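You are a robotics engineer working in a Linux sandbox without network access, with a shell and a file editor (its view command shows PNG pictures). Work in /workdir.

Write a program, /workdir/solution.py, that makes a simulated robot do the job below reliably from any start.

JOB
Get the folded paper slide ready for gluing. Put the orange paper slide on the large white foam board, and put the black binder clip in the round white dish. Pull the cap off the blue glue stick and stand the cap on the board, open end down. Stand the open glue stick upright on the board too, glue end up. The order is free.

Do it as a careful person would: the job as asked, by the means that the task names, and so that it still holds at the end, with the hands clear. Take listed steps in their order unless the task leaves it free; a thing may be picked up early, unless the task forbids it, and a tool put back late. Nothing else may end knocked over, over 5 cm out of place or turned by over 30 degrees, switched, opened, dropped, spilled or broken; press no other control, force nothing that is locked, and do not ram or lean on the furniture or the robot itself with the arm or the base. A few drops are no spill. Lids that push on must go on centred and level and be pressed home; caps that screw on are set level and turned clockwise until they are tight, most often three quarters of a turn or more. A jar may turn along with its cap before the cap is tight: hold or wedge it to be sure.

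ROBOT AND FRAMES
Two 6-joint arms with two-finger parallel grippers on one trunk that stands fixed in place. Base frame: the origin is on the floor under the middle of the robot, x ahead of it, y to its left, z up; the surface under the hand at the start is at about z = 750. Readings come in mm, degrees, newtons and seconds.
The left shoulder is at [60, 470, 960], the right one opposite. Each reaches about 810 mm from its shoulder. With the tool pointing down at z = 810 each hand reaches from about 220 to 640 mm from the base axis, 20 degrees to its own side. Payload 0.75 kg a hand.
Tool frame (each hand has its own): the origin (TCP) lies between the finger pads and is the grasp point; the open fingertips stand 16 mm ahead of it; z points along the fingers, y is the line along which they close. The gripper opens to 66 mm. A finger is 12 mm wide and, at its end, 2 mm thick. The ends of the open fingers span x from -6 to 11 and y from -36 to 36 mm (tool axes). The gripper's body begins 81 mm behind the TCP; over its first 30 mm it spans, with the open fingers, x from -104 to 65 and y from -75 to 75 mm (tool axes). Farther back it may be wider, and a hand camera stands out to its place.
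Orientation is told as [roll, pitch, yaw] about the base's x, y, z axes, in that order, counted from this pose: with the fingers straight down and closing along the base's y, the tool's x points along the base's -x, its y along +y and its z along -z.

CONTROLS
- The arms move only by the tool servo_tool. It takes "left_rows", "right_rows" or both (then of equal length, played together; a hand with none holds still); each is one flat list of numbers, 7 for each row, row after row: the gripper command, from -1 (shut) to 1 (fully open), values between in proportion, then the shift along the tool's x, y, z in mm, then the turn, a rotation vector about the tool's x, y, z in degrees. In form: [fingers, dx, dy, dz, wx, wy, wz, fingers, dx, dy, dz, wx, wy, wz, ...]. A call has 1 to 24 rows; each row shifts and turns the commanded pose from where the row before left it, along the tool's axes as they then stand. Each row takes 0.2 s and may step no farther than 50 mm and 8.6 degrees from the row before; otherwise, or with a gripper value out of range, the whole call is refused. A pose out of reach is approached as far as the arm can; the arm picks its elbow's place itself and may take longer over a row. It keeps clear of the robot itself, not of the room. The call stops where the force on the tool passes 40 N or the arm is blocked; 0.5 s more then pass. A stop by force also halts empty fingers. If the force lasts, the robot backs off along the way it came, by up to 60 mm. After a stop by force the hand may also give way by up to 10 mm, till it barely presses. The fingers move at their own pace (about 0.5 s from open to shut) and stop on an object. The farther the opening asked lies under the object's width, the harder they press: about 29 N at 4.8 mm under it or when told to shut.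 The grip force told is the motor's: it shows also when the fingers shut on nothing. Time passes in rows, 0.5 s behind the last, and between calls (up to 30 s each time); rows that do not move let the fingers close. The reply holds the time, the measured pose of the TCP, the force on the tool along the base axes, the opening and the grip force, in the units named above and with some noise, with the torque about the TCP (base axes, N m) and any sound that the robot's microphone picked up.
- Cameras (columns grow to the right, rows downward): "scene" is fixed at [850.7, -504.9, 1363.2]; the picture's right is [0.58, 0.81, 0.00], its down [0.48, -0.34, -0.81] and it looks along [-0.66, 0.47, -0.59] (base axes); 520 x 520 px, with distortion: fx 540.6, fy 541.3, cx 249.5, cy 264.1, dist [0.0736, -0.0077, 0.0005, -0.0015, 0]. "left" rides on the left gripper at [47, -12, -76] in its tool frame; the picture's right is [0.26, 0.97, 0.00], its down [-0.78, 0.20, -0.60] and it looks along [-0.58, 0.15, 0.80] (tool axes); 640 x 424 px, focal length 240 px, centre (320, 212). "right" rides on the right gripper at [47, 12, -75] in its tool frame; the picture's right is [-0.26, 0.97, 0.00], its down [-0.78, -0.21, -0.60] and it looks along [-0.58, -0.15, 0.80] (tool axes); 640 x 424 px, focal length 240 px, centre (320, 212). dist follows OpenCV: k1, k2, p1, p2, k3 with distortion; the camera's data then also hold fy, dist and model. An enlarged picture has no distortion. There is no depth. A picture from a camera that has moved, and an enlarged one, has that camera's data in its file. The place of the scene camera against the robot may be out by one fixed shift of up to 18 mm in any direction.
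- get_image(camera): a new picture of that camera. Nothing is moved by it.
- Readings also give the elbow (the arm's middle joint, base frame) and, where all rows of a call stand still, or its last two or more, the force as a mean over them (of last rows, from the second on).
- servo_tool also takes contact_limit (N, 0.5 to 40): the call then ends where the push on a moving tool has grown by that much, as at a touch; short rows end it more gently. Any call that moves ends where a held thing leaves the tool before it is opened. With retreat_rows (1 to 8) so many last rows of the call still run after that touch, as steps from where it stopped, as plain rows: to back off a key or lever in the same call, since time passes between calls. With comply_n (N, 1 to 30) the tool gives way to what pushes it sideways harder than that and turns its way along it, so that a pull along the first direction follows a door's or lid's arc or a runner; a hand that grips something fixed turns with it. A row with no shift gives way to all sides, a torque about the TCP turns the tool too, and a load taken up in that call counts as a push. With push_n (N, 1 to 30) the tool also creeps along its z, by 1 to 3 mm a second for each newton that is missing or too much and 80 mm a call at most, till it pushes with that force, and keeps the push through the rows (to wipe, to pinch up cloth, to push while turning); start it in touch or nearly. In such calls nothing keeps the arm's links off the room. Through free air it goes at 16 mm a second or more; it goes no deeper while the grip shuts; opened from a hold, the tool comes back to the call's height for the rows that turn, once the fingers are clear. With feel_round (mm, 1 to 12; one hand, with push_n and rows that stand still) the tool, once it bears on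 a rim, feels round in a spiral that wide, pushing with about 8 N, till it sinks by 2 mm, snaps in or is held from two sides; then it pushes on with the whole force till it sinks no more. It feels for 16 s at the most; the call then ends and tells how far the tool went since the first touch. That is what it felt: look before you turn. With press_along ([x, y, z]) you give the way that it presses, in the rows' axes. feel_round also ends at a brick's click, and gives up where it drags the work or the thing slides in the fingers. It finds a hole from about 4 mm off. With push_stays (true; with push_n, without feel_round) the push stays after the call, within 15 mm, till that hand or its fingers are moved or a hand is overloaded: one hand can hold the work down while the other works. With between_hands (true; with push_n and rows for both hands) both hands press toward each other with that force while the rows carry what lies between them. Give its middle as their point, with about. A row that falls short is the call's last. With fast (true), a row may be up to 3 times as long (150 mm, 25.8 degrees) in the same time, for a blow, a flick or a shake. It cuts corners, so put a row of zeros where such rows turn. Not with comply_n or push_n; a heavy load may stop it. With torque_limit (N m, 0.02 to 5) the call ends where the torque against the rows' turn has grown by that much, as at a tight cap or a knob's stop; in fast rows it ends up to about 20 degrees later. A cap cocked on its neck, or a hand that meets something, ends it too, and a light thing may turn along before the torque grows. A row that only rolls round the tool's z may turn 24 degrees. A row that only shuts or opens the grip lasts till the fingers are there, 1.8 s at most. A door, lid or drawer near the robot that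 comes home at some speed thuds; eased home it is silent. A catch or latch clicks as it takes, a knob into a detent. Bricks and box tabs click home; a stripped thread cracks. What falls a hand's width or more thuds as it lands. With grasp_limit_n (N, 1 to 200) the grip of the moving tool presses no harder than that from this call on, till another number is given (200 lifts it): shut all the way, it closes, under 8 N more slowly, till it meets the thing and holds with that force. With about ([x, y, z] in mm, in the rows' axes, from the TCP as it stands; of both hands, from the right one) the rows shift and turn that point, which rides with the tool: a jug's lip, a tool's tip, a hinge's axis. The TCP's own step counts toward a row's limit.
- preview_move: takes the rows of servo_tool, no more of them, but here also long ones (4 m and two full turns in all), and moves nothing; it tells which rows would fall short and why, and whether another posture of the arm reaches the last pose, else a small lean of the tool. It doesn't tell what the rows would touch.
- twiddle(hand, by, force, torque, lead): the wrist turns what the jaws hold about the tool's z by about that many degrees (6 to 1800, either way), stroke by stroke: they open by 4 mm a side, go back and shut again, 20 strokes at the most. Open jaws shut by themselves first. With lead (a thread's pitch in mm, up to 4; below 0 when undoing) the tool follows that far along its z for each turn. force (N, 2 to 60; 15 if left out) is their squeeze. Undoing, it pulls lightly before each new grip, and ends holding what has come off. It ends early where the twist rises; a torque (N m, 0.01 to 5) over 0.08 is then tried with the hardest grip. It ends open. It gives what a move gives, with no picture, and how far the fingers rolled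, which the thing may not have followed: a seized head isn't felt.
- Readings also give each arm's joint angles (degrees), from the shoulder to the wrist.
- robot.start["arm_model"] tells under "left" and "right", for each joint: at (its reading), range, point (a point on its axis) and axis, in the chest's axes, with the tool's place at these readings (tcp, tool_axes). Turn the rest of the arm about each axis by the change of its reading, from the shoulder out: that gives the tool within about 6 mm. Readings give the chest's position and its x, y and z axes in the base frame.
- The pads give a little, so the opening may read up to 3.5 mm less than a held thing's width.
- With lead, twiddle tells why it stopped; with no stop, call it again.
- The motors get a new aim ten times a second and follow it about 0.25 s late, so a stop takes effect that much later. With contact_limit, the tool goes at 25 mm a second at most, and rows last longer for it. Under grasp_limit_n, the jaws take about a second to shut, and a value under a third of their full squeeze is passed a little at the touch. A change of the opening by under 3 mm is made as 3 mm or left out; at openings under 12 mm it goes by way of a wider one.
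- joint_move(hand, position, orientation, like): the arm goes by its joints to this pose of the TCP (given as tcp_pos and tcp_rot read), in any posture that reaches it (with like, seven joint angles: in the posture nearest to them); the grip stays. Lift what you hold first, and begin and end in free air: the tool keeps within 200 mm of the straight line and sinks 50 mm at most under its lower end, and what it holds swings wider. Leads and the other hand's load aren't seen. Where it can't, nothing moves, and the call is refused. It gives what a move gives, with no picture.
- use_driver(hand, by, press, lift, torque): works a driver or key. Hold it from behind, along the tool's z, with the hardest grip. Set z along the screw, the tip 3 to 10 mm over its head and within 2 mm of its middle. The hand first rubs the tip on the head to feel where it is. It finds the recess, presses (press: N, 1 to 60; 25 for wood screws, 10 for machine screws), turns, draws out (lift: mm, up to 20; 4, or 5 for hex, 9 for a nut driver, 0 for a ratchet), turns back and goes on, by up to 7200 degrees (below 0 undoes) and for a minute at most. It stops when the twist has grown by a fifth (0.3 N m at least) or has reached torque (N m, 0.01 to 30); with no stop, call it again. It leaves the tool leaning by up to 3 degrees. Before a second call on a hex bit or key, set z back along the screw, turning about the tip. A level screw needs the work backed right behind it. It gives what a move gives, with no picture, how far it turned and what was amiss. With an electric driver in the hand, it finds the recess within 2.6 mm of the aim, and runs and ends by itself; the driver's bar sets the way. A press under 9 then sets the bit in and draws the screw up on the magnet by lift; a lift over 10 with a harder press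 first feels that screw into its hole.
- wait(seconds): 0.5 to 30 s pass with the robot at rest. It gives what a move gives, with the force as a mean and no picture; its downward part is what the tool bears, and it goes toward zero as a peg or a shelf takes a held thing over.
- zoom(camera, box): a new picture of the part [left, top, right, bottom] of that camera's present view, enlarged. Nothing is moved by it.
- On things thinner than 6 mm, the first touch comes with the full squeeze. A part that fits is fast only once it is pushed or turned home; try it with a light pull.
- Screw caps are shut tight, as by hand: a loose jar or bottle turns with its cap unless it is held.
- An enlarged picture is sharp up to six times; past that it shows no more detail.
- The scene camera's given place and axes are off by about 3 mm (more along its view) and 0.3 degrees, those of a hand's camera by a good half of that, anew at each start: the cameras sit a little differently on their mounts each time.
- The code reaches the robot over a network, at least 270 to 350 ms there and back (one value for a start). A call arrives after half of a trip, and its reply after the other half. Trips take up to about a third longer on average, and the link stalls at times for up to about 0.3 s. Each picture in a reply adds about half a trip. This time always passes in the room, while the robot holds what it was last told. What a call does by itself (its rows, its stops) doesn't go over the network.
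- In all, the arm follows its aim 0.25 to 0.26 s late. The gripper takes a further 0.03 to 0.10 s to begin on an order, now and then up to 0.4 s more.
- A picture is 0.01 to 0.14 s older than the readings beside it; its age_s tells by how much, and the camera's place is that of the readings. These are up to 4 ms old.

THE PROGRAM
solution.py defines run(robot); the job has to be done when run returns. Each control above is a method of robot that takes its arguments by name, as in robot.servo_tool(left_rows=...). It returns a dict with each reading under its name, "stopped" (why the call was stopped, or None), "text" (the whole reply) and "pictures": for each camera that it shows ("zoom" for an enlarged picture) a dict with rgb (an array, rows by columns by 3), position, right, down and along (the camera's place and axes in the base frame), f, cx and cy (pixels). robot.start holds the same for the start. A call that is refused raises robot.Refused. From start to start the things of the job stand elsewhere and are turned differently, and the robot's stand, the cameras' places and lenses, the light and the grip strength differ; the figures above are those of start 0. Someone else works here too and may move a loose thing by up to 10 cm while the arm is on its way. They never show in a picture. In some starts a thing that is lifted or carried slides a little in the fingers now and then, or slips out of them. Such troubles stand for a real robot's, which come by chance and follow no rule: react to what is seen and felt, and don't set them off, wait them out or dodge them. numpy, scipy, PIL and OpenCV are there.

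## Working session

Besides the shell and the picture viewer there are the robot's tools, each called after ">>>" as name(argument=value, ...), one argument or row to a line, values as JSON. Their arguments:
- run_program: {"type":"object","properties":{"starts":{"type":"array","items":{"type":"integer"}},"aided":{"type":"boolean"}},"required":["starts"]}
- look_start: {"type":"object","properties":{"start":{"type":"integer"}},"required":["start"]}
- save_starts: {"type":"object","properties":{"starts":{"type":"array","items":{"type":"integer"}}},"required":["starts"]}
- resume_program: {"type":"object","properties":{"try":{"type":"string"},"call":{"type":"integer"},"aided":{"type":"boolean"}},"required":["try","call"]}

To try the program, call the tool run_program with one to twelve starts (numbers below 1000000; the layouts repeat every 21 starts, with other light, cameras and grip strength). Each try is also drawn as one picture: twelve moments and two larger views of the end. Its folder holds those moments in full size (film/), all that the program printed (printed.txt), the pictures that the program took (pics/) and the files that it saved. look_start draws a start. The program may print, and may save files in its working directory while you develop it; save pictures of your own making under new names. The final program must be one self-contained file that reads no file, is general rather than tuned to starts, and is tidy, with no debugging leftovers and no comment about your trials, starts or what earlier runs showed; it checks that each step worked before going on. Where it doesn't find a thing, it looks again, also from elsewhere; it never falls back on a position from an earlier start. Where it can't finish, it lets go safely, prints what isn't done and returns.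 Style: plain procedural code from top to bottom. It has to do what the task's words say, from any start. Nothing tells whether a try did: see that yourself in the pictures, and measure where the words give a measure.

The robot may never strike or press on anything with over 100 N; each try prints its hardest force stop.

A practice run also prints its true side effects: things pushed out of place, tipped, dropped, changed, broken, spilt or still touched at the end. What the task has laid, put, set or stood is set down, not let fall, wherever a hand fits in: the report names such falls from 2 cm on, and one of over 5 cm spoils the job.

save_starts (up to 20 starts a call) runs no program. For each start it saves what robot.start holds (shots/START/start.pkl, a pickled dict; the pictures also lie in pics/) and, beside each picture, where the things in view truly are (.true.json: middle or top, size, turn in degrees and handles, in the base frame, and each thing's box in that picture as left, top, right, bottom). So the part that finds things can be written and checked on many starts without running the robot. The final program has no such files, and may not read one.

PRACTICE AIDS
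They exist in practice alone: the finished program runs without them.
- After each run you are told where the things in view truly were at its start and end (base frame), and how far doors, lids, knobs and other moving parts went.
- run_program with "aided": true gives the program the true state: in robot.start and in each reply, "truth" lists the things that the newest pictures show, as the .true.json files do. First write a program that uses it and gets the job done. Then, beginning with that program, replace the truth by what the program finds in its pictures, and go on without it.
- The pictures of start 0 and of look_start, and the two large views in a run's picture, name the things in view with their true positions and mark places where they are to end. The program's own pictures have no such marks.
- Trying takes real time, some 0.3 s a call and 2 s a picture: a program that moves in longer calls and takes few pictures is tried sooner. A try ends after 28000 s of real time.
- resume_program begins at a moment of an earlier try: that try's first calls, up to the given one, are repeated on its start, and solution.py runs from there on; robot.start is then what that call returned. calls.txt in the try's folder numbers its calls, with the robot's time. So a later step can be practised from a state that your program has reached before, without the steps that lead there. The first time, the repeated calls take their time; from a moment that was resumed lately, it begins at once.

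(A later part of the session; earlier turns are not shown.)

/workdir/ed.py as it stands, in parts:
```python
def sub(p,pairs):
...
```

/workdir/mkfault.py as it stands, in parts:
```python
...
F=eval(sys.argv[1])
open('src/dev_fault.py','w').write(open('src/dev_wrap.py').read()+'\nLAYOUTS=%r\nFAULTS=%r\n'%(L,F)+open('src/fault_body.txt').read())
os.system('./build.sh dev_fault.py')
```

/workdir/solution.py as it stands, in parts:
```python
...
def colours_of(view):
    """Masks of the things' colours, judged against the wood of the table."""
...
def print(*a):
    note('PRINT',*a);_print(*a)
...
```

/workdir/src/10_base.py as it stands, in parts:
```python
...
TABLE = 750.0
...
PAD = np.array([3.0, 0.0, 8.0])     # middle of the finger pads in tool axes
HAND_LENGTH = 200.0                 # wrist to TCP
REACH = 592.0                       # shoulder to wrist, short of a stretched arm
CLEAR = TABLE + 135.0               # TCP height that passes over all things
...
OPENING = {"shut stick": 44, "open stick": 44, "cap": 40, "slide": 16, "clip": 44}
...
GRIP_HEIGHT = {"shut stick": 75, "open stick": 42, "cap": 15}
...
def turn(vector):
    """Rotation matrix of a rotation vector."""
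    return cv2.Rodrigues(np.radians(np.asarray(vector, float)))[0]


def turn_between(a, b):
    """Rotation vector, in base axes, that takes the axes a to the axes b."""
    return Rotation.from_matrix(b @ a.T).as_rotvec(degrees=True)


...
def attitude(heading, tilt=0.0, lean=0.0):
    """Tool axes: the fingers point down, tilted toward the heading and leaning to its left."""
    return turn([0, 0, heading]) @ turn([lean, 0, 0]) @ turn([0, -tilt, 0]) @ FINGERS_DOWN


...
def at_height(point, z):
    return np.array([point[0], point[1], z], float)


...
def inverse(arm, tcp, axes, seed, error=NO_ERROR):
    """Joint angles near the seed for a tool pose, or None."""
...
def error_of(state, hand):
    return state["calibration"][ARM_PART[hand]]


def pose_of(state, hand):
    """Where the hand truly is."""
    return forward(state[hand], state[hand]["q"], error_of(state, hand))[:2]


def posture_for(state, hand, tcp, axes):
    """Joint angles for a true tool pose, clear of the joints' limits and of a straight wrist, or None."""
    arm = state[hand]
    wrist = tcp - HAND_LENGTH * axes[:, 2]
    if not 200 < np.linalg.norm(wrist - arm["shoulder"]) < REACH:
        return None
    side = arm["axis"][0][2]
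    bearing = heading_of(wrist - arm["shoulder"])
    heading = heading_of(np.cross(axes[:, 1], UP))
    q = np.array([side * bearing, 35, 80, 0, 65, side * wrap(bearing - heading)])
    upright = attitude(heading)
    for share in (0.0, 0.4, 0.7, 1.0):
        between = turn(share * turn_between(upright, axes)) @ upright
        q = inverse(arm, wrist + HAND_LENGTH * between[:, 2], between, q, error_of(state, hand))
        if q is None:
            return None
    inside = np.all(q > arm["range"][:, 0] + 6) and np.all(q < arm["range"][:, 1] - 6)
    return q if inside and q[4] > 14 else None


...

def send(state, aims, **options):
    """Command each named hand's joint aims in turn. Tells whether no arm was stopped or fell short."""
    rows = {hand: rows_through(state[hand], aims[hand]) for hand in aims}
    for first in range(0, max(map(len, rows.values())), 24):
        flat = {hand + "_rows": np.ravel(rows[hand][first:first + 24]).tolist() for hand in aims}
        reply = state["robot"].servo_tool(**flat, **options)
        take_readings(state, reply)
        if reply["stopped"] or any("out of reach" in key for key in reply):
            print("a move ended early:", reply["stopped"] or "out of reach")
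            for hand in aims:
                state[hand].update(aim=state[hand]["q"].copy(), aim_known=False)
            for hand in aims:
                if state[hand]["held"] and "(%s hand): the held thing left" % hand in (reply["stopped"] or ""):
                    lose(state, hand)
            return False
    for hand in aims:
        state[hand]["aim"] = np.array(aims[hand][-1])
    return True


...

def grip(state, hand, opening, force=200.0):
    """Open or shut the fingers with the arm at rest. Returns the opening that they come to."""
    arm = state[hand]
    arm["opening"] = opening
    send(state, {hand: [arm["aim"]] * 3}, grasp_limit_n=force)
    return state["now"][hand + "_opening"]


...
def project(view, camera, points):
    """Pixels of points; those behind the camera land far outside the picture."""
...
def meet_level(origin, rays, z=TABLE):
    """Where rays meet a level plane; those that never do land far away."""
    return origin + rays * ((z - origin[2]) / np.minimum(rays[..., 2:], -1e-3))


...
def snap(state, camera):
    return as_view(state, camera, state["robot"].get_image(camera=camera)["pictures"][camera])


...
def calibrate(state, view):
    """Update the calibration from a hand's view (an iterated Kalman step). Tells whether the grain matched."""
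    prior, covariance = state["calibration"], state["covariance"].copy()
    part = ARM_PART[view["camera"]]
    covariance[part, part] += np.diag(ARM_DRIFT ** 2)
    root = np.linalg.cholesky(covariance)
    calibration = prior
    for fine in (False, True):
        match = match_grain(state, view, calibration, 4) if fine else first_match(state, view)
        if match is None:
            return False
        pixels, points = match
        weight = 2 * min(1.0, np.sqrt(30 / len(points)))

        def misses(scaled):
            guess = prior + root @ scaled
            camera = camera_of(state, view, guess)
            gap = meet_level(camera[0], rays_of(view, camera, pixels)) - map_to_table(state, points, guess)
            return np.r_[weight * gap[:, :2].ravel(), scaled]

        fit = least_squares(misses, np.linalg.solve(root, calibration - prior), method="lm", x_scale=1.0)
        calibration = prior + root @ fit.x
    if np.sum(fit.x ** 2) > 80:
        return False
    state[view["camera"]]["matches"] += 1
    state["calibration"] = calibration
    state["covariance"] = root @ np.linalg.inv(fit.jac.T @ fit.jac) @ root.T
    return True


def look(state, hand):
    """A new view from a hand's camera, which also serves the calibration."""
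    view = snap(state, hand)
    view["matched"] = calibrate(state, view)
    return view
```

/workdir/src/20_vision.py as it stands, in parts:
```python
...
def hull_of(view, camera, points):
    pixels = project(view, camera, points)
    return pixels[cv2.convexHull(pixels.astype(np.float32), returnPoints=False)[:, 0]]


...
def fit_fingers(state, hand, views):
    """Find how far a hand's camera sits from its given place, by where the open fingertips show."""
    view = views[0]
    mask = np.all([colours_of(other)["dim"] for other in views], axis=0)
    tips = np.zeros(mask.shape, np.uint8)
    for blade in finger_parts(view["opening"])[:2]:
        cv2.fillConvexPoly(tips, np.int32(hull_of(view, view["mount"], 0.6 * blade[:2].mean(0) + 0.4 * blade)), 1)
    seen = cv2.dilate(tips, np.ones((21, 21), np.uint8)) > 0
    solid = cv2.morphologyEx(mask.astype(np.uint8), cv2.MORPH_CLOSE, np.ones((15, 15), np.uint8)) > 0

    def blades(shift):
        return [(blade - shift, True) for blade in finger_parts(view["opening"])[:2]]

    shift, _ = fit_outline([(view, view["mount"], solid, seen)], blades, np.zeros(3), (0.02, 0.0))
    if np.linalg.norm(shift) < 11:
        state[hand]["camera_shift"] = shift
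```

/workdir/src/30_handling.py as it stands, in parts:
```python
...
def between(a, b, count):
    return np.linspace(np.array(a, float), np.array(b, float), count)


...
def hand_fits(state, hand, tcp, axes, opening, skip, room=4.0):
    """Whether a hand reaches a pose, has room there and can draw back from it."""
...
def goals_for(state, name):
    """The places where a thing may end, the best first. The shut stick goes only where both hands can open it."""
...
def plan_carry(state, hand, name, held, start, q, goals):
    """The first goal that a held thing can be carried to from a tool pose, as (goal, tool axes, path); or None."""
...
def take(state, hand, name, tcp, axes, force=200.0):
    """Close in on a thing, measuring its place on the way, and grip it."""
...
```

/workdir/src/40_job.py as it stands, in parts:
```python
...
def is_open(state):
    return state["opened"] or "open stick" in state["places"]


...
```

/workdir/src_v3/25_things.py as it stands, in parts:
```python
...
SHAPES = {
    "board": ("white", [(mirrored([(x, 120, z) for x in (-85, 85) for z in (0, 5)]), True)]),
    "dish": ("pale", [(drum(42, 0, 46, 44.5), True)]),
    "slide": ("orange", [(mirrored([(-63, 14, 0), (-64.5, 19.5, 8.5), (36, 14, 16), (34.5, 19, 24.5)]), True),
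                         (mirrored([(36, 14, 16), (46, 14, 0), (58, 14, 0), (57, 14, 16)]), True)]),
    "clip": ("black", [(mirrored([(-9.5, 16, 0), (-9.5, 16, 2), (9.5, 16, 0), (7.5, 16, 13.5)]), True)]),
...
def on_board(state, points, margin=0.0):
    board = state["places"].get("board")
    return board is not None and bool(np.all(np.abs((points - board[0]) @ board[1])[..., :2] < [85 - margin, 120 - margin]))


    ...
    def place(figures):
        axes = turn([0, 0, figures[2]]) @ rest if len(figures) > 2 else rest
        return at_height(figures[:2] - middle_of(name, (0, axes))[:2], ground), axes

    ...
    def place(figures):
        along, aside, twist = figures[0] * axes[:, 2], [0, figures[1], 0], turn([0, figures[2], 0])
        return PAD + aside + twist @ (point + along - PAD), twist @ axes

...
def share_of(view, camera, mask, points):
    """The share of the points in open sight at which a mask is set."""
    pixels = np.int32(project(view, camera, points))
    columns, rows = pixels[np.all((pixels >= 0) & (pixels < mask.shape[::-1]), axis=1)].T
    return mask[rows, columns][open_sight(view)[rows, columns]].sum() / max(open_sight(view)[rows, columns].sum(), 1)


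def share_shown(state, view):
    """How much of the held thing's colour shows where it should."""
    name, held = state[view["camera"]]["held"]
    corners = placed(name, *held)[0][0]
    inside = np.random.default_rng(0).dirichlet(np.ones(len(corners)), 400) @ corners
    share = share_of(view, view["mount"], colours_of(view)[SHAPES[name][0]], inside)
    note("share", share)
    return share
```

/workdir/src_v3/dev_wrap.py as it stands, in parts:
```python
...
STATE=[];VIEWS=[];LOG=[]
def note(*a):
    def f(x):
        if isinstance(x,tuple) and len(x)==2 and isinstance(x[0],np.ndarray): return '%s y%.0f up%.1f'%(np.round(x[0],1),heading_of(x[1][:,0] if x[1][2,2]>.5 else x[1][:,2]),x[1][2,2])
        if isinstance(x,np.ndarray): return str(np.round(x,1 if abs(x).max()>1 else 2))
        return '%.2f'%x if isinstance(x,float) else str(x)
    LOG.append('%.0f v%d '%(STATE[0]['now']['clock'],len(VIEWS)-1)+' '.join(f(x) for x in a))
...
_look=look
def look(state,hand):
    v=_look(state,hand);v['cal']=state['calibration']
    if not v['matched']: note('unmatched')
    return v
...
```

```bash
cd /workdir && cat src/30_handling.py
```

```text
# ---------------------------------------------------------------- room to move

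def between(a, b, count):
    return np.linspace(np.array(a, float), np.array(b, float), count)


def hand_cloud(opening):
    """Points on the outside of a hand, in tool axes."""
    blades = finger_parts(opening)[:2]
    edges = [between(blade[a], blade[b], 12) for blade in blades for a, b in ((0, 3), (0, 4), (1, 2), (1, 5))]
    rail = [between((x, -75, z), (x, 75, z), 9) for x in (-30, 30) for z in (-81, -110)]
    cameras = [between((-104, y, z), (65, y, z), 10) for y in (-32, 0, 32) for z in (-81, -110)]
    return np.vstack(edges + rail + cameras + finger_parts(opening)[2:])


def room_round(state, points, skip=()):
    """How far these points keep from the robot's plinth and from the known things, but for those to skip."""
    room = np.maximum(points[:, 0] - PLINTH[0], points[:, 2] - PLINTH[1]).min()
    for name, place in state["places"].items():
        if name != "board" and name not in skip:
            corners = corners_of(name, *place)
            outline = corners[cv2.convexHull(np.float32(corners[:, :2]), returnPoints=False)[:, 0], :2]
            room = min(room, np.maximum(outside_by(outline, points[:, :2]), points[:, 2] - corners[:, 2].max()).min())
    return room


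def hand_fits(state, hand, tcp, axes, opening, skip, room=4.0):
    """Whether a hand reaches a pose, has room there and can draw back from it."""
    cloud = hand_cloud(opening) @ axes.T + tcp
    if cloud[cloud @ axes[:, 2] < tcp @ axes[:, 2] - 40, 2].min() < TABLE + 10:
        return False
    if any(np.linalg.norm(tcp - (HAND_LENGTH + back) * axes[:, 2] - state[hand]["shoulder"]) > REACH for back in (0, 60)):
        return False
    if any(room_round(state, cloud - back * axes[:, 2], skip) < room for back in (0, 30, 60, 100)):
        return False
    far = tcp - LOOK_BACK * axes[:, 2]
    return all(posture_for(state, hand, point, axes) is not None for point in (tcp, far, at_height(far, max(far[2], CLEAR))))


def park(state, hand):
    point = np.array([280.0, np.sign(state[hand]["shoulder"][1]) * 440, 1000])
    if np.linalg.norm(pose_of(state, hand)[0] - point) > 20:
        travel(state, hand, point, attitude(-point[1] / 44))


def other(hand):
    return HANDS[hand == "left"]


# ---------------------------------------------------------------- finding

def misgiving(state, hand, tcp, axes):
    """An added cost for poses like those from which a thing was not made out, as may happen in glare."""
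    return 80 * sum(np.linalg.norm(tcp - point) < 60 and np.linalg.norm(turn_between(axes, turned)) < 25
                    for point, turned in state[hand]["bad_poses"])


def look_at(state, point, distance=150.0, tilts=(0, 15, 30), across=None):
    """A view of a place past all known things, from the nearer hand or across an earlier view; or None."""
    ways = []
    for hand, tilt, swerve in itertools.product([across["camera"]] if across else HANDS, tilts, range(-90, 91, 30)):
        shoulder = state[hand]["shoulder"]
        axes = attitude(heading_of(point - shoulder) + swerve, tilt)
        tcp = at_height(point, TABLE + 25) + axes @ [28, 0, -distance]
        sight = between(at_height(point, TABLE + 10), tcp + axes @ state[hand]["camera_place"], 20)
        cost = 40 * tilts.index(tilt) + abs(swerve) / 4 + apart(point, shoulder) / 5 + misgiving(state, hand, tcp, axes)
        cost += 100 * (room_round(state, sight, ["dish", "clip"] if in_dish(state, point) else []) < 12)
        if across:
            cost += 150 * (level(heading_of(sight[-1] - point)) @ level(heading_of(across["position"] - point))) ** 2
        ways.append((cost, hand, tcp, axes))
    for _, hand, tcp, axes in sorted(ways, key=lambda way: way[0]):
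        if room_round(state, hand_cloud(WIDE) @ axes.T + tcp) > 30 and posture_for(state, hand, tcp, axes) is not None:
            park(state, other(hand))
            travel(state, hand, tcp, axes)
            if state[hand]["opening"] < WIDE and state[hand]["held"] is None:
                grip(state, hand, WIDE)
            return look(state, hand)
    return None


def best_fit(state, views, names, near, within=140.0):
    """The best fit among the named things, as (name, place, overlap)."""
    fits = [(name, *fit) for name in names for fit in spot(state, views, name, near, within)] if all(views) else []
    return max(fits, key=lambda fit: fit[2], default=(None, None, 0.0))


def confirm(state, names, point):
    """Look at a place from close by. Notes and returns the name of the thing that is there, or None.

    From one side a round thing that lies can look like one that stands, so it is looked at from two.
    """
    tilts = (35, 20, 0) if names[0] in ROUND else (0, 15, 30)
    for _ in range(3):
        views = [look_at(state, point, 220.0 if "board" in names else 150.0, tilts)]
        name, place, overlap = best_fit(state, views, names, point)
        note(names, point, name, place, overlap)
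        if overlap < (0.25 if name in ROUND else 0.5):
            break
        seen_from, point = point, middle_of(name, place)
        if apart(point, seen_from) < 35:
            break
    if name in ROUND and overlap >= 0.25:
        views.append(look_at(state, point, 150.0, tilts, views[0]))
        name, place, overlap = best_fit(state, views, names, point)
        note("both", name, place, overlap)
    if overlap < (0.58 if name in ROUND else 0.68):
        for view in filter(None, views):
            hand = view["camera"]
            state[hand]["bad_poses"].append(forward(state[hand], view["q"], error_of(state, hand))[:2])
        return None
    state["places"][name] = right_way_round(state, views, place) if name == "cap" else place
    return name


def hints(state, names):
    """Places where a thing may be, each view being taken only when those before it gave nothing."""
    for hand in HANDS:
        park(state, hand)
    for point in [None] + [np.array([x, y, TABLE]) for y in (0, 220, -220, -400) for x in (340, 540)]:
        view = snap(state, "scene") if point is None else look_at(state, point, 240.0)
        fits = [(name, *fit) for name in names for fit in spot(state, [view], name)] if view else []
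        for name, place, overlap in sorted(fits, key=lambda fit: -fit[2])[:3]:
            if overlap > 0.5:
                yield middle_of(name, place)


def find(state, *names):
    """Find a thing, in one of its forms, where it was last seen or else anywhere. Returns the form's name.

    Where it is not found, the hands go on keeping clear of its last place.
    """
    known = {name: state["places"].pop(name) for name in names if name in state["places"]}
    last = [middle_of(name, place) for name, place in known.items()]
    last += [state["lost"].pop(name) for name in names if name in state["lost"]]
    try:
        for point in itertools.chain(last, hints(state, names)):
            name = confirm(state, names, point)
            if name is not None:
                return name
        raise Failed("the %s is not to be found" % names[0])
    except Failed:
        state["places"].update(known)
        raise


# ---------------------------------------------------------------- taking and setting down

def grips_on(state, name):
    """Ways to take a thing where it is, as (cost, TCP, tool axes)."""
    point, axes = state["places"][name]
    if name == "slide":
        yaw = heading_of(axes[:, 0])
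        ways = [(abs(along - 6) + tilt / 2 + abs(lean - 30) / 2, (along, side * 16.3, 13.6 + 0.16 * along), 15.5,
                 attitude(yaw + flip, tilt, -side * lean * (-1 if flip else 1)))
                for along in (6, -8, 20, -22) for side in (-1, 1) for flip in (0, 180) for tilt in (0, 15, 30)
                for lean in (30, 15)]
    elif name == "clip":
        yaw = heading_of(axes[:, 0])
        ways = [(tilt ** 2 / 100 + skew ** 2 / 12 + abs(lean) * 2, (2, 0, 5), 14, attitude(yaw + flip + skew, tilt, lean))
                for flip in (0, 180) for tilt in (0, 10, 20, 30, 40, 50, -15) for skew in (0, -10, 10, -18, 18, -26, 26)
                for lean in (0, -8, 8)]
    elif lies((point, axes)):
        ways = [(abs(tilt + 35) / 2, (0, 0, LYING_GRIP[name]), PAD[2], attitude(heading_of(axes[:, 2]) + flip, tilt))
                for flip in (0, 180) for tilt in (-35, -30, 0, 20, 40)]
    elif stands((point, axes)):
        ways = [((45 - tilt) / 2, (0, 0, GRIP_HEIGHT[name]), PAD[2], attitude(heading, tilt))
                for heading in range(-180, 180, 15) for tilt in (45, 30, 15, 0)]
    else:
        ways = [(0, (0, 0, 10), PAD[2], attitude(heading, tilt)) for heading in range(-180, 180, 15) for tilt in (55, -35)]
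    grips = []
    for cost, hold, depth, tool in ways:
        tcp = point + axes @ hold - tool @ [PAD[0], 0, depth]
        tips = np.vstack([blade[:2] for blade in finger_parts(WIDTH[name])[:2]]) @ tool.T + tcp
        ground = max(ground_at(state, name, tips.mean(0) + side * OPENING[name] * tool[:, 1]) for side in (-0.6, 0.6))
        grips.append((cost, tcp + max(0.0, ground + 1.5 - tips[:, 2].min()) * UP, tool))
    return grips


def in_tool(place, tcp, axes):
    return axes.T @ (place[0] - tcp), axes.T @ place[1]


def release_pose(state, name, held, axes, goal):
    """The tool pose nearest to these axes that rests a held thing at the goal. Into the dish the fingers go straight."""
    point, into_dish = goal[0], name == "clip" and in_dish(state, goal[0])
    axes = swing(-axes[:, 2] if into_dish else axes @ held[1][:, 2], goal[1][:, 2]) @ axes
    corners = corners_of(name, axes @ held[0], axes @ held[1])
    middle = axes[:, 0] if into_dish else axes @ held[0] if name in ROUND else (corners.min(0) + corners.max(0)) / 2
    return at_height(point - middle, ground_at(state, name, point) - corners[:, 2].min()), axes


def carry_path(state, hand, name, held, start, end, q):
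    """Joint postures that carry a thing from one tool pose to above another, low but clear of all; or None."""
    cloud = np.vstack([hand_cloud(WIDTH[name]), corners_of(name, *held)])
    spin = turn_between(start[1], end[1])
    count = int(max(apart(start[0], end[0]) / 12, np.linalg.norm(spin) / 4)) + 1
    poses, heights = [], []
    for share in np.arange(count + 1) / count:
        tcp, axes = start[0] + share * (end[0] - start[0]), turn(share * spin) @ start[1]
        points = cloud @ axes.T + at_height(tcp, 0)
        z = TABLE + 5 + CARRY_HEIGHT[name] - points[:, 2].min()
        while room_round(state, points + z * UP, [name]) < min(10, 3 + apart(tcp, start[0]), 3 + apart(tcp, end[0])):
            z += 4
        poses.append((tcp, axes))
        heights.append(z)
    heights = np.maximum(heights, [start[0][2]] + [0] * count)
    heights = [max(z - 8 * max(0, abs(i - k) - 1) for k, z in enumerate(heights)) for i in range(count + 1)]
    rise = [(at_height(start[0], z), start[1]) for z in np.arange(start[0][2] + 4, heights[0], 6)]
    path, arm = [], state[hand]
    for tcp, axes in rise + [(at_height(tcp, z), axes) for (tcp, axes), z in zip(poses, heights)]:
        q = inverse(arm, tcp, axes, q, error_of(state, hand))
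        if q is None or q[4] < 8 or np.any(q < arm["range"][:, 0] + 3) or np.any(q > arm["range"][:, 1] - 3):
            return None
        path.append(q)
    return path


def good_end(state, hand, name, held, tcp, axes, point):
    """Whether a thing that is let go near a point at this tool pose has room, and is on the board wholly or not at all."""
    corners = corners_of(name, tcp + axes @ held[0], axes @ held[1])
    skip = [name, "dish"] if name == "clip" and in_dish(state, point) else [name]
    clear = on_board(state, corners, 12) or not any(on_board(state, corner, -10) for corner in corners[::5])
    return (clear and room_round(state, corners, skip) > 18 and (name == "slide" or abs(axes[2, 1]) < 0.3)
            and hand_fits(state, hand, tcp, axes, OPENING[name], skip))


def pull_poses(state, point):
    """Tool poses at which the right hand holds the tube of a stick that stands here and the left its cap, or None."""
    for heading in (90, 75, 60, 105, 45):
        poses = {}
        for hand, axes, height in (("right", attitude(heading, 57), 33), ("left", attitude(-90, 45), GRIP_HEIGHT["shut stick"])):
            tcp = at_height(point, ground_at(state, "shut stick", point) + height) - axes @ PAD
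            if hand_fits(state, hand, tcp, axes, OPENING["shut stick"], ["shut stick"]):
                poses[hand] = tcp, axes
        if len(poses) == 2:
            return poses
    return None


def goals_for(state, name):
    """The places where a thing may end, the best first. The shut stick goes only where both hands can open it."""
    support, spots = DESTINATION[name]
    if support not in state["places"]:
        return []
    point, axes = state["places"][support]
    axes = turn([0, 0, wrap(heading_of(axes[:, 0]), 180)])
    points = [point + axes @ [x, y, 0] for x, y in spots]
    return [(point, STANDING) for point in points if name != "shut stick" or pull_poses(state, point)]


def stopovers(state, name):
    """Places on the table that both hands reach, away from where the thing is."""
    points = sorted((np.array([x, y, TABLE]) for x in (340, 390, 440) for y in (-80, -40, 0, 40)),
                    key=lambda point: apart(point, (390, -20)))
    return [(point, STANDING) for point in points if apart(point, state["places"][name][0]) > 30]


def lying_places(state, name):
    """Places where a round thing can be laid so that a hand can then stand it up; first those that allow a turn."""
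    points = [state["places"][name][0]] + [point for point, _ in stopovers(state, name)[::4]]
    places = [(at_height(point, ground_at(state, name, point) + 10.5), turn([0, 0, yaw]) @ LYING)
              for point in points for yaw in range(0, 360, 30)] if name in ROUND else []
    goals = goals_for(state, name)[:3] + stopovers(state, name)[:3]
    able = [bool(plan_grip(dict(state, places={**state["places"], name: place}), name, goals)) for place in places]
    leeway = {i: sum(able[i - i % 12 + (i + side) % 12] for side in (-1, 1)) for i in np.flatnonzero(able)}
    return [places[i] for i in sorted(leeway, key=leeway.get, reverse=True)]


def plan_carry(state, hand, name, held, start, q, goals):
    """The first goal that a held thing can be carried to from a tool pose, as (goal, tool axes, path); or None."""
    for goal, spin in itertools.product(goals, sorted(range(-180, 180, 20), key=abs)):
        end = release_pose(state, name, held, turn([0, 0, spin]) @ start[1], goal)
        path = good_end(state, hand, name, held, *end, goal[0]) and carry_path(state, hand, name, held, start, end, q)
        if path:
            return goal, end[1], path
    return None


def plan_grip(state, name, goals):
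    """The easiest grip with which a thing can be taken to one of the goals, as (hand, TCP, tool axes); or None."""
    ways, grips = [], grips_on(state, name) if goals else []
    for hand, (cost, tcp, axes) in itertools.product(HANDS, grips):
        shoulder = state[hand]["shoulder"]
        twist = abs(wrap(heading_of(np.cross(axes[:, 1], UP)) + np.sign(shoulder[1]) * 60))
        cost += twist / 8 + max(apart(tcp, shoulder), apart(goals[0][0], shoulder)) / 10
        ways.append((cost + misgiving(state, hand, tcp, axes), hand, tcp, axes))
    fitting = (way[1:] for way in sorted(ways, key=lambda way: way[0]) if hand_fits(state, *way[1:], OPENING[name], [name]))
    for hand, tcp, axes in itertools.islice(fitting, 40):
        held = in_tool(state["places"][name], tcp, axes)
        if plan_carry(state, hand, name, held, (tcp, axes), posture_for(state, hand, tcp, axes), goals):
            return hand, tcp, axes
    return None


def take(state, hand, name, tcp, axes, force=200.0):
    """Close in on a thing, measuring its place on the way, and grip it."""
    for back in (LOOK_BACK, 45.0, 0.0):
        if back == LOOK_BACK:
            travel(state, hand, tcp - back * axes[:, 2], axes)
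            grip(state, hand, WIDE)
        else:
            line(state, hand, tcp - back * axes[:, 2], axes, step=12)
        settle(state, hand, tcp - back * axes[:, 2], axes, within=1.0 if back == 0 else 2.5)
        if back == 0:
            break
        before = state["places"][name]
        place, overlap = refit(state, look(state, hand), name)
        note(hand, back, name, place, overlap)
        if overlap < 0.6 or apart(middle_of(name, place), middle_of(name, before)) > 15:
            state[hand]["bad_poses"].append((tcp, axes))
            raise Failed("the %s does not show where it was" % name)
        state["places"][name] = place
        tcp, axes = regrip(state, name, before, tcp, axes)
        if back < LOOK_BACK:
            grip(state, hand, OPENING[name])
    opening = grip(state, hand, 0, force)
    note("gripped", opening, pose_of(state, hand)[0] - tcp)
    if abs(opening - WIDTH[name]) > 4.5:
        raise Failed("the fingers did not close on the %s" % name)
    held = in_tool(state["places"][name], tcp if name in ROUND else pose_of(state, hand)[0], axes)
    state[hand]["held"] = name, held


def regrip(state, name, before, tcp, axes):
    """A tool pose that was meant for a thing's earlier place, moved along to its present one."""
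    place = state["places"][name]
    axis = 2 if lies(place) else 0
    spin = turn([0, 0, wrap(heading_of(place[1][:, axis]) - heading_of(before[1][:, axis]), 180)])
    return middle_of(name, place) + spin @ (tcp - middle_of(name, before)), spin @ axes


def check_hold(state, hand):
    """Make sure that the thing is still in the fingers, and note how it sits there. Returns the hand's view."""
    name, held = state[hand]["held"]
    view = snap(state, hand)
    if abs(state["now"][hand + "_opening"] - WIDTH[name]) > 4.5 or (name == "slide" and share_shown(state, view) < 0.5):
        lose(state, hand)
    if name in ROUND:
        place, overlap = fit_held(state, view)
        note("held", name, place[0] - held[0], turn_between(held[1], place[1]), overlap)
        if overlap > 0.7:
            state[hand]["held"] = name, place
    return view


def goal_stays(state, view, name, goal):
    """Whether the dish or the board still shows where the goal is."""
    if name == "clip" and in_dish(state, goal):
        place, score = spot_dish(state, view, goal, 12)
        note("dish", place, score)
        return score > 0.4 and apart(place[0], goal) < 6
    if name == "clip" or not on_board(state, goal):
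        return True
    ring = np.array([at_height(goal, TABLE + 5) + 22 * level(angle) for angle in range(0, 360, 10)])
    bare = share_of(view, camera_of(state, view), colours_of(view)["wood"], ring)
    note("bare", bare)
    return bare < 0.35


def follow_goal(state, hand, view, support):
    """Find the dish or the board after it has been moved, if need be by lifting the hand with its load."""
    print("the %s has been moved" % support)
    near = state["places"][support][0]
    _, place, overlap = max((best_fit(state, [each], [support], near) for each in (view, snap(state, "scene"))),
                            key=lambda fit: fit[2])
    note("moved", support, place, overlap)
    if overlap > 0.68:
        state["places"][support] = place
    else:
        line(state, hand, at_height(pose_of(state, hand)[0], CLEAR + 50))
        find(state, support)


def open_and_leave(state, hand):
    """Open the fingers, note where the thing is left, and draw the hand back."""
    arm = state[hand]
    tcp, axes = pose_of(state, hand)
    if arm["held"] is not None:
        name, (point, turned) = arm["held"]
        state["places"][name], arm["held"] = (tcp + axes @ point, axes @ turned), None
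        grip(state, hand, WIDTH[name] + 8 if in_dish(state, tcp) else OPENING[name])
    elif arm["opening"] == 0:
        grip(state, hand, state["now"][hand + "_opening"] + 12)
    if tcp[2] < CLEAR - 10:
        line(state, hand, tcp - 30 * axes[:, 2] + 3 * UP, axes, step=6, learn=False)
        line(state, hand, tcp - LOOK_BACK * axes[:, 2], axes)


def carry(state, hand, fallbacks):
    """Carry the held thing to above a goal of its own, or else of these. Returns that goal and the tool's axes."""
    for _ in range(3):
        park(state, other(hand))
        name, held = state[hand]["held"]
        plan = plan_carry(state, hand, name, held, pose_of(state, hand), state[hand]["q"], goals_for(state, name) + fallbacks)
        if plan is None:
            break
        goal, axes, path = plan
        note("carry", name, goal, axes[:, 2])
        follow(state, hand, path[:4])
        check_hold(state, hand)
        follow(state, hand, path[3:])
        view = check_hold(state, hand)
        if goal_stays(state, view, name, goal[0]):
            return goal, axes
        follow_goal(state, hand, view, DESTINATION[name][0])
    raise Failed("there is no way to carry the %s" % name)


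def set_down(state, hand, fallbacks):
    """Carry the held thing to a goal, rest it there and let go."""
    goal, axes = carry(state, hand, fallbacks)
    name, held = state[hand]["held"]
    tcp, axes = release_pose(state, name, held, axes, goal)
    settle(state, hand, at_height(tcp, pose_of(state, hand)[0][2]), axes, within=2.0)
    line(state, hand, tcp + 8 * UP, axes, step=8)
    check_hold(state, hand)
    tcp, axes = release_pose(state, name, state[hand]["held"][1], axes, goal)
    settle(state, hand, tcp + 6 * UP, axes, within=2.0)
    line(state, hand, tcp + (1.5 if in_dish(state, goal[0]) else -1.5) * UP, axes, step=3, learn=False)
    note("down", pose_of(state, hand)[0] - tcp)
    check_hold(state, hand)
    open_and_leave(state, hand)
    state["laid"].add(name)


def move(state, name):
    """Set a thing down where it is to end or, where no hand can do that, where the next grip will be better."""
    for places in (goals_for, stopovers, lying_places):
        goals = places(state, name)
        plan = plan_grip(state, name, goals)
        if plan is not None:
            break
    else:
        raise Failed("no hand can get at the %s" % name)
    hand, tcp, axes = plan
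    note("plan", name, hand, tcp, axes[:, 2], places.__name__)
    fallbacks = stopovers(state, name) if places is goals_for else goals
    park(state, other(hand))
    take(state, hand, name, tcp, axes)
    state["laid"].discard(name)
    set_down(state, hand, fallbacks)
```

```bash
cd /workdir && cat src/40_job.py; cat ed.py
```

```text
# ---------------------------------------------------------------- the job

def pull_apart(state):
    """Load the hands against each other, up and down, until the cap comes off. Tells whether it did."""
    rest = {hand: state[hand]["aim"].copy() for hand in HANDS}
    per_newton = {hand: np.degrees(side * chain(state[hand], state[hand]["q"])[2][2] / 1000 / STIFFNESS)
                  for hand, side in zip(HANDS, (1, -1))}

    def spread():
        return pose_of(state, "left")[0][2] - pose_of(state, "right")[0][2]

    before, load = spread(), {}
    for force in range(6, 60, 3):
        load.update({hand: force for hand in HANDS if hand == "left" or spread() - before < 3})
        if not send(state, {hand: [rest[hand] + load[hand] * per_newton[hand]] * 2 for hand in HANDS}):
            break
        note(force, spread() - before, *[state["now"][hand + "_contact_force"] for hand in HANDS])
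        if spread() - before > 15:
            break
    off = spread() - before > 15
    send(state, {hand: [rest[hand]] * 3 for hand in (("right",) if off else HANDS)})
    return off


def uncap(state, poses):
    """Hold the stick down with the right hand, pull the cap off with the left and stand it on the board."""
    park(state, "left")
    before = state["places"]["shut stick"]
    take(state, "right", "shut stick", *poses["right"])
    take(state, "left", "shut stick", *regrip(state, "shut stick", before, *poses["left"]))
    if not pull_apart(state):
        raise Failed("the cap did not come off")
    _, (point, axes) = state["left"]["held"]
    state["left"]["held"] = "cap", (point + 60 * axes[:, 2], axes)
    state["right"]["held"] = "open stick", state["right"]["held"][1]
    state["places"]["open stick"], state["opened"] = state["places"].pop("shut stick"), True
    if "shut stick" in state["laid"]:
        state["laid"].add("open stick")
    line(state, "left", pose_of(state, "left")[0] + 10 * UP, step=8)
    check_hold(state, "left")
    open_and_leave(state, "right")
    set_down(state, "left", stopovers(state, "open stick"))


def is_on_board(state, name):
    """Whether a thing has been set down and stands wholly on the board."""
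    place = state["places"][name]
    return name in state["laid"] and stands(place) and on_board(state, corners_of(name, *place), 3)


def clip_is_in_dish(state):
    middle = state["places"]["dish"][0]
    view = look_at(state, middle)
    if view is None or not shows_wires(state, view):
        return False
    state["places"]["clip"] = middle + 8 * UP, STANDING
    return True


def see_to(state, name):
    """Look at a thing and take the next step with it. Tells whether none is left."""
    survey(state)
    find(state, DESTINATION[name][0])
    if name == "clip" and clip_is_in_dish(state):
        return True
    name = find(state, name, "shut stick") if name == "open stick" and not state["opened"] else find(state, name)
    place = state["places"][name]
    if name == "shut stick":
        ready = stands(place) and (is_on_board(state, name) or not goals_for(state, name))
        poses = ready and pull_poses(state, place[0])
        if poses:
            uncap(state, poses)
            return False
    elif name != "clip" and is_on_board(state, name):
        return True
    move(state, name)
    return False


def is_open(state):
    return state["opened"] or "open stick" in state["places"]


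def survey(state):
    """With the hands out of the way, note where the larger things are, as far as they are new or have moved."""
    for hand in HANDS:
        park(state, hand)
    view = snap(state, "scene")
    names = ["board"] * ("board" not in state["places"]) + ["dish", "slide", "clip"] + ["shut stick"] * (not is_open(state))
    for name in names:
        known = middle_of(name, state["places"][name]) if name in state["places"] else None
        fits = [(place, overlap) for place, overlap in spot(state, [view], name, known) if overlap > 0.65]
        if fits and (known is None or all(apart(middle_of(name, place), known) > 15 for place, _ in fits)):
            note("survey", name, *fits[0])
            state["places"][name] = max(fits, key=lambda fit: fit[1] + 0.1 * stands(fit[0]))[0]


def get_ready(state):
    """Map the table, calibrate both arms on it and see where the things are."""
    map_table(state)
    for hand in HANDS:
        views = [as_view(state, hand, state["robot"].start["pictures"][hand])]
        park(state, hand)
        views.append(snap(state, hand))
        fit_fingers(state, hand, views)
        for view in views:
            calibrate(state, view)
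    survey(state)


def put_aside(state, hand):
    """Lower the held thing onto the nearest free place."""
    name, held = state[hand]["held"]
    tcp, axes = pose_of(state, hand)
    corners = corners_of(name, tcp + axes @ held[0], axes @ held[1])
    cloud = np.vstack([corners, hand_cloud(WIDTH[name]) @ axes.T + tcp])
    for aside in [radius * level(angle) for radius in (0, 30, 60) for angle in range(0, 360, 45)]:
        down = (ground_at(state, name, corners.mean(0) + aside) - corners[:, 2].min()) * UP
        if down[2] > -3:
            return
        if all(room_round(state, cloud + aside + share * down, [name]) > 4 for share in (0, 0.5, 1)):
            line(state, hand, tcp + aside, axes, step=8)
            line(state, hand, tcp + aside + down, axes, step=6, learn=False)
            return


def let_go(state):
    """Rest whatever the hands hold, open them and draw them back."""
    for hand in HANDS:
        held = state[hand]["held"]
        if held and not state[other(hand)]["held"] and abs(state["now"][hand + "_opening"] - WIDTH[held[0]]) < 4.5:
            put_aside(state, hand)
        open_and_leave(state, hand)


def attempt(state, step, *arguments):
    """Take a step. Where it goes wrong, say so and let go. Returns what the step returns, else None."""
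    for action, given in ((step, arguments), (let_go, ()), (let_go, ())):
        try:
            return action(state, *given)
        except (Failed, state["robot"].Refused, ValueError, cv2.error) as trouble:
            print(trouble)
    return None


def finish(state, name):
    """Work at one part of the job. Tells whether it is done.

    After two failures running the other parts go first, as their things may be in the way.
    """
    results = []
    while state["tries"][name] > 0 and results[-2:] != [None, None] and (name != "cap" or is_open(state)):
        results.append(attempt(state, see_to, name))
        if results[-1]:
            return True
        state["tries"][name] -= 1
    return False


def run(robot):
    state = new_state(robot)
    STATE.append(state)
    attempt(state, get_ready)
    for name in ("dish", "slide", "clip"):      # the hands are to keep clear of them from the first
        if name not in state["places"]:
            attempt(state, find, name)
    tries = undone = None
    while tries != state["tries"]:      # until a whole round finds nothing more to do
        tries = dict(state["tries"])
        undone = [part for name, part in PARTS.items() if not finish(state, name)]
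    for hand in HANDS:
        attempt(state, park, hand)
    print("not done: " + "; ".join(undone) if undone else "all done")
def sub(p,pairs):
    p='/workdir/src/'+p;s=open(p).read()
    for a,b in pairs:
        if isinstance(a,tuple):
            i=s.index(a[0]);j=s.index(a[1],i) if a[1] else len(s);s=s[:i]+b+s[j:]
        else:
            assert s.count(a)==1,(p,a,s.count(a));s=s.replace(a,b)
    open(p,'w').write(s)
```

```bash
cd /workdir && cp -r src src_v4 && python3 - <<'E'
from ed import sub
sub('10_base.py',[('''    view["matched"] = calibrate(state, view)
''','''    calibrate(state, view)
'''),
('def grip(state, hand, opening, force=200.0):','def grip(state, hand, opening):'),
('send(state, {hand: [arm["aim"]] * 3}, grasp_limit_n=force)','send(state, {hand: [arm["aim"]] * 3})'),
('def send(state, aims, **options):','def send(state, aims):'),
('servo_tool(**flat, **options)','servo_tool(**flat)'),
('''    """Update the calibration from a hand's view (an iterated Kalman step). Tells whether the grain matched."""''','''    """Update the calibration from a hand's view by an iterated Kalman step, if the grain matches."""'''),
('''        if match is None:
            return False
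        pixels, points = match''','''        if match is None:
            return
        pixels, points = match'''),
('''    if np.sum(fit.x ** 2) > 80:
        return False
    state[view["camera"]]["matches"] += 1
    state["calibration"] = calibration
    state["covariance"] = root @ np.linalg.inv(fit.jac.T @ fit.jac) @ root.T
    return True
''','''    if np.sum(fit.x ** 2) <= 80:
        state[view["camera"]]["matches"] += 1
        state["calibration"] = calibration
        state["covariance"] = root @ np.linalg.inv(fit.jac.T @ fit.jac) @ root.T
'''),
])
sub('25_things.py',[('''    share = share_of(view, view["mount"], colours_of(view)[SHAPES[name][0]], inside)
    note("share", share)
    return share
''','''    return share_of(view, view["mount"], colours_of(view)[SHAPES[name][0]], inside)
''')])
sub('30_handling.py',[('def take(state, hand, name, tcp, axes, force=200.0):','def take(state, hand, name, tcp, axes):'),
('grip(state, hand, 0, force)','grip(state, hand, 0)')])
sub('dev_wrap.py',[('''    v=_look(state,hand);v['cal']=state['calibration']
    if not v['matched']: note('unmatched')''','''    m=state[hand]['matches'];v=_look(state,hand);v['cal']=state['calibration']
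    if m==state[hand]['matches']: note('unmatched')''')])
E
cat > build.sh <<'E'
#!/bin/bash
if [ -n "$1" ]; then cat src/[0-9]*.py src/$1 > solution.py
else cat src/[0-9]*.py | grep -vE '^\s*(note\(|STATE\.append)' > solution.py; fi
E
./build.sh; python3 -m pyflakes solution.py 2>&1 | head; python3 -m pycodestyle --max-line-length=130 solution.py 2>&1 | head; grep -n "note(\|STATE" solution.py; awk '{ if (length($0)>120) c++ } END {print c}' solution.py; awk '{ if (length($0)>128) print FILENAME": "FNR": "length($0) }' solution.py; wc -l solution.py; python3 -c "import solution"; grep -n "calibrate(" solution.py
```

```text
python3.13: No module named pyflakes
python3.13: No module named pycodestyle
20
solution.py: 780: 129
solution.py: 1183: 129
1556 solution.py
516:def calibrate(state, view):
547:    calibrate(state, view)
1491:            calibrate(state, view)
```

```bash
cd /workdir && cat > lint.py <<'E'
import ast,builtins,collections
s=open('solution.py').read();t=ast.parse(s)
top=set()
for n in t.body:
    if isinstance(n,(ast.FunctionDef,ast.ClassDef)): top.add(n.name)
    elif isinstance(n,ast.Assign):
        for x in ast.walk(n):
            if isinstance(x,ast.Name) and isinstance(x.ctx,ast.Store): top.add(x.id)
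    elif isinstance(n,(ast.Import,ast.ImportFrom)):
        for a in n.names: top.add(a.asname or a.name)
loads=collections.Counter(x.id for x in ast.walk(t) if isinstance(x,ast.Name) and isinstance(x.ctx,ast.Load))
print('unused top',[n for n in top if not loads[n]])
for f in t.body:
    if isinstance(f,ast.FunctionDef):
        st={x.id for x in ast.walk(f) if isinstance(x,ast.Name) and isinstance(x.ctx,ast.Store)}|{x.arg for x in ast.walk(f) if isinstance(x,ast.arg)}|{x.name for x in ast.walk(f) if isinstance(x,ast.FunctionDef) and x is not f}|{x.name for x in ast.walk(f) if isinstance(x,ast.ExceptHandler) and x.name}
        ld={x.id for x in ast.walk(f) if isinstance(x,ast.Name) and isinstance(x.ctx,ast.Load)}
        u=st-ld-{'_'};d=ld-st-top-set(dir(builtins));sh=st&top
        if u or d or sh: print(f.name,'unused',u,'undefined',d,'shadows',sh)
for i,l in enumerate(s.split('\n'),1):
    if len(l)>120: print(i,len(l),l)
E
python3 lint.py
```

```text
unused top ['run']
at_height unused set() undefined set() shadows {'z'}
posture_for unused set() undefined set() shadows {'between'}
project unused set() undefined set() shadows {'x', 'y'}
meet_level unused set() undefined set() shadows {'z'}
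table_grid unused set() undefined set() shadows {'x', 'y'}
fit_fingers unused set() undefined set() shadows {'other'}
mirrored unused set() undefined set() shadows {'z', 'x', 'y'}
refit unused set() undefined set() shadows {'x', 'y'}
shows_wires unused set() undefined set() shadows {'z'}
hand_cloud unused set() undefined set() shadows {'z', 'x', 'y'}
hints unused set() undefined set() shadows {'x', 'y'}
carry_path unused set() undefined set() shadows {'z'}
goals_for unused set() undefined set() shadows {'x', 'y'}
stopovers unused set() undefined set() shadows {'x', 'y'}
check_hold unused {'held'} undefined set() shadows set()
56 121 BLADE = [(8, 0.4, 18.5), (-2.6, 0.4, 18.5), (-27, 6.5, -56.5), (20.6, 6.5, -41.5), (18.5, 24.3, -34.5), (-27, 24, -56.5)]
564 123         view["colours"] = {"orange": (warmth > np.maximum(0.27 - 0.6 * light, 0.07)) & (red - green > 0.25 * (red - blue)),
568 122                            "white": (warmth < -0.32) & (warmth > -0.72) & (light > -0.4) | (np.minimum(red, blue) > full),
620 125     pixels = np.clip(project(view, camera, np.vstack([points for points, coloured in parts if coloured])), -limit, 2 * limit)
657 121     """Fit the figures that place a thing to sights of it, each (view, camera, mask of its colour, mask of what is seen).
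747 124     return board is not None and bool(np.all(np.abs((points - board[0]) @ board[1])[..., :2] < [85 - margin, 120 - margin]))
763 121     return cv2.fillConvexPoly(np.zeros(view["rgb"].shape[:2], np.uint8), np.int32(hull_of(view, camera, corners)), 1) > 0
780 129     """What a view shows of a thing's colour, and where it can tell. Black is taken at several depths, as shade comes near it."""
922 121         lines &= np.linalg.norm((meet_level(camera[0], grid - camera[0], TABLE + z) - middle)[..., :2], axis=-1) < radius
927 126     """Measure how far a held round thing has slid or swung in the fingers. Returns its place in tool axes and the overlap."""
986 122     if any(np.linalg.norm(tcp - (HAND_LENGTH + back) * axes[:, 2] - state[hand]["shoulder"]) > REACH for back in (0, 60)):
991 125     return all(posture_for(state, hand, point, axes) is not None for point in (tcp, far, at_height(far, max(far[2], CLEAR))))
1111 122         ways = [(tilt ** 2 / 100 + skew ** 2 / 12 + abs(lean) * 2, (2, 0, 5), 14, attitude(yaw + flip + skew, tilt, lean))
1121 123         ways = [(0, (0, 0, 10), PAD[2], attitude(heading, tilt)) for heading in range(-180, 180, 15) for tilt in (55, -35)]
1136 121     """The tool pose nearest to these axes that rests a held thing at the goal. Into the dish the fingers go straight."""
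1171 123     """Whether a thing that is let go near a point at this tool pose has room, and is on the board wholly or not at all."""
1183 129         for hand, axes, height in (("right", attitude(heading, 57), 33), ("left", attitude(-90, 45), GRIP_HEIGHT["shut stick"])):
1239 124     fitting = (way[1:] for way in sorted(ways, key=lambda way: way[0]) if hand_fits(state, *way[1:], OPENING[name], [name]))
1340 126         plan = plan_carry(state, hand, name, held, pose_of(state, hand), state[hand]["q"], goals_for(state, name) + fallbacks)
1474 124     names = ["board"] * ("board" not in state["places"]) + ["dish", "slide", "clip"] + ["shut stick"] * (not is_open(state))
```

```bash
cd /workdir && python3 - <<'E'
from ed import sub
sub('10_base.py',[
('''BLADE = [(8, 0.4, 18.5), (-2.6, 0.4, 18.5), (-27, 6.5, -56.5), (20.6, 6.5, -41.5), (18.5, 24.3, -34.5), (-27, 24, -56.5)]''',
'''BLADE = [(8, 0.4, 18.5), (-2.6, 0.4, 18.5), (-27, 6.5, -56.5),
         (20.6, 6.5, -41.5), (18.5, 24.3, -34.5), (-27, 24, -56.5)]'''),
('''        between = turn(share * turn_between(upright, axes)) @ upright
        q = inverse(arm, wrist + HAND_LENGTH * between[:, 2], between, q, error_of(state, hand))''',
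'''        tilted = turn(share * turn_between(upright, axes)) @ upright
        q = inverse(arm, wrist + HAND_LENGTH * tilted[:, 2], tilted, q, error_of(state, hand))'''),
])
sub('20_vision.py',[
('''        view["colours"] = {"orange": (warmth > np.maximum(0.27 - 0.6 * light, 0.07)) & (red - green > 0.25 * (red - blue)),
                           "blue": warmth < -0.72,
                           "black": darkness > 0.8,
                           "pale": (warmth < -0.2) & (warmth > -0.72) & (light > -0.9),
                           "white": (warmth < -0.32) & (warmth > -0.72) & (light > -0.4) | (np.minimum(red, blue) > full),
                           "wood": (np.abs(warmth) < 0.15) & (light > -0.6),
                           "dim": light < -0.5, "hollow": light < -1.55,
                           "light": light, "warmth": warmth, "darkness": darkness}
''','''        view["colours"] = {
            "orange": (warmth > np.maximum(0.27 - 0.6 * light, 0.07)) & (red - green > 0.25 * (red - blue)),
            "blue": warmth < -0.72,
            "black": darkness > 0.8,
            "pale": (warmth < -0.2) & (warmth > -0.72) & (light > -0.9),
            "white": (warmth < -0.32) & (warmth > -0.72) & (light > -0.4) | (np.minimum(red, blue) > full),
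            "wood": (np.abs(warmth) < 0.15) & (light > -0.6),
            "dim": light < -0.5, "hollow": light < -1.55,
            "light": light, "warmth": warmth, "darkness": darkness}
'''),
('''    pixels = np.clip(project(view, camera, np.vstack([points for points, coloured in parts if coloured])), -limit, 2 * limit)
''','''    corners = np.vstack([points for points, coloured in parts if coloured])
    pixels = np.clip(project(view, camera, corners), -limit, 2 * limit)
'''),
('''    """Fit the figures that place a thing to sights of it, each (view, camera, mask of its colour, mask of what is seen).

    The figures stay near the guess with the given weight. Returns them and the overlap.
''','''    """Fit the figures that place a thing to sights of it. Returns them and the overlap.

    A sight is (view, camera, mask of the thing's colour, mask of what is seen).
    The figures stay near the guess with the given weight.
'''),
('[colours_of(other)["dim"] for other in views]','[colours_of(each)["dim"] for each in views]'),
])
sub('25_things.py',[
('''    board = state["places"].get("board")
    return board is not None and bool(np.all(np.abs((points - board[0]) @ board[1])[..., :2] < [85 - margin, 120 - margin]))
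''','''    if "board" not in state["places"]:
        return False
    middle, axes = state["places"]["board"]
    return bool(np.all(np.abs((points - middle) @ axes)[..., :2] < [85 - margin, 120 - margin]))
'''),
('''    return cv2.fillConvexPoly(np.zeros(view["rgb"].shape[:2], np.uint8), np.int32(hull_of(view, camera, corners)), 1) > 0
''','''    blank = np.zeros(view["rgb"].shape[:2], np.uint8)
    return cv2.fillConvexPoly(blank, np.int32(hull_of(view, camera, corners)), 1) > 0
'''),
('''    """What a view shows of a thing's colour, and where it can tell. Black is taken at several depths, as shade comes near it."""''',
'''    """What a view shows of a thing's colour. Black is taken at several depths, as shade comes near it."""'''),
('''        lines &= np.linalg.norm((meet_level(camera[0], grid - camera[0], TABLE + z) - middle)[..., :2], axis=-1) < radius
''','''        off_middle = meet_level(camera[0], grid - camera[0], TABLE + z) - middle
        lines &= np.linalg.norm(off_middle[..., :2], axis=-1) < radius
'''),
('''    """Measure how far a held round thing has slid or swung in the fingers. Returns its place in tool axes and the overlap."""''',
'''    """The place in tool axes of a held round thing, which may have slid or swung in the fingers, and the overlap."""'''),
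])
sub('30_handling.py',[
('''    if any(np.linalg.norm(tcp - (HAND_LENGTH + back) * axes[:, 2] - state[hand]["shoulder"]) > REACH for back in (0, 60)):
''','''    to_wrist = tcp - HAND_LENGTH * axes[:, 2] - state[hand]["shoulder"]
    if any(np.linalg.norm(to_wrist - back * axes[:, 2]) > REACH for back in (0, 60)):
'''),
('''    return all(posture_for(state, hand, point, axes) is not None for point in (tcp, far, at_height(far, max(far[2], CLEAR))))
''','''    above = at_height(far, max(far[2], CLEAR))
    return all(posture_for(state, hand, point, axes) is not None for point in (tcp, far, above))
'''),
('''        ways = [(tilt ** 2 / 100 + skew ** 2 / 12 + abs(lean) * 2, (2, 0, 5), 14, attitude(yaw + flip + skew, tilt, lean))
''','''        ways = [(tilt ** 2 / 100 + skew ** 2 / 12 + abs(lean) * 2, (2, 0, 5), 14,
                 attitude(yaw + flip + skew, tilt, lean))
'''),
('''        ways = [(0, (0, 0, 10), PAD[2], attitude(heading, tilt)) for heading in range(-180, 180, 15) for tilt in (55, -35)]
''','''        ways = [(0, (0, 0, 10), PAD[2], attitude(heading, tilt))
                for heading in range(-180, 180, 15) for tilt in (55, -35)]
'''),
('''    """The tool pose nearest to these axes that rests a held thing at the goal. Into the dish the fingers go straight."""''',
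'''    """The tool pose nearest to these axes that rests a held thing at the goal. In the dish the fingers point down."""'''),
('''    """Whether a thing that is let go near a point at this tool pose has room, and is on the board wholly or not at all."""''',
'''    """Whether a thing that is let go at this tool pose has room, and is on the board wholly or not at all."""'''),
('''        for hand, axes, height in (("right", attitude(heading, 57), 33), ("left", attitude(-90, 45), GRIP_HEIGHT["shut stick"])):
''','''        for hand, axes, height in (("right", attitude(heading, 57), 33),
                                   ("left", attitude(-90, 45), GRIP_HEIGHT["shut stick"])):
'''),
('''    fitting = (way[1:] for way in sorted(ways, key=lambda way: way[0]) if hand_fits(state, *way[1:], OPENING[name], [name]))
''','''    ways.sort(key=lambda way: way[0])
    fitting = (way[1:] for way in ways if hand_fits(state, *way[1:], OPENING[name], [name]))
'''),
('''        plan = plan_carry(state, hand, name, held, pose_of(state, hand), state[hand]["q"], goals_for(state, name) + fallbacks)
''','''        goals = goals_for(state, name) + fallbacks
        plan = plan_carry(state, hand, name, held, pose_of(state, hand), state[hand]["q"], goals)
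'''),
('''    name, held = state[hand]["held"]
    view = snap(state, hand)
''','''    name = state[hand]["held"][0]
    view = snap(state, hand)
'''),
('''note("held", name, place[0] - held[0], turn_between(held[1], place[1]), overlap)''','''note("held", name, place[0] - state[hand]["held"][1][0], turn_between(state[hand]["held"][1][1], place[1]), overlap)'''),
])
sub('40_job.py',[
('''    names = ["board"] * ("board" not in state["places"]) + ["dish", "slide", "clip"] + ["shut stick"] * (not is_open(state))
''','''    names = ["dish", "slide", "clip"] + ([] if is_open(state) else ["shut stick"])
    if "board" not in state["places"]:
        names.insert(0, "board")
''')])
E
./build.sh; python3 lint.py | grep -v shadows; python3 -c "import solution"; cp solution.py final_a.py
```

```text
unused top ['run']
```

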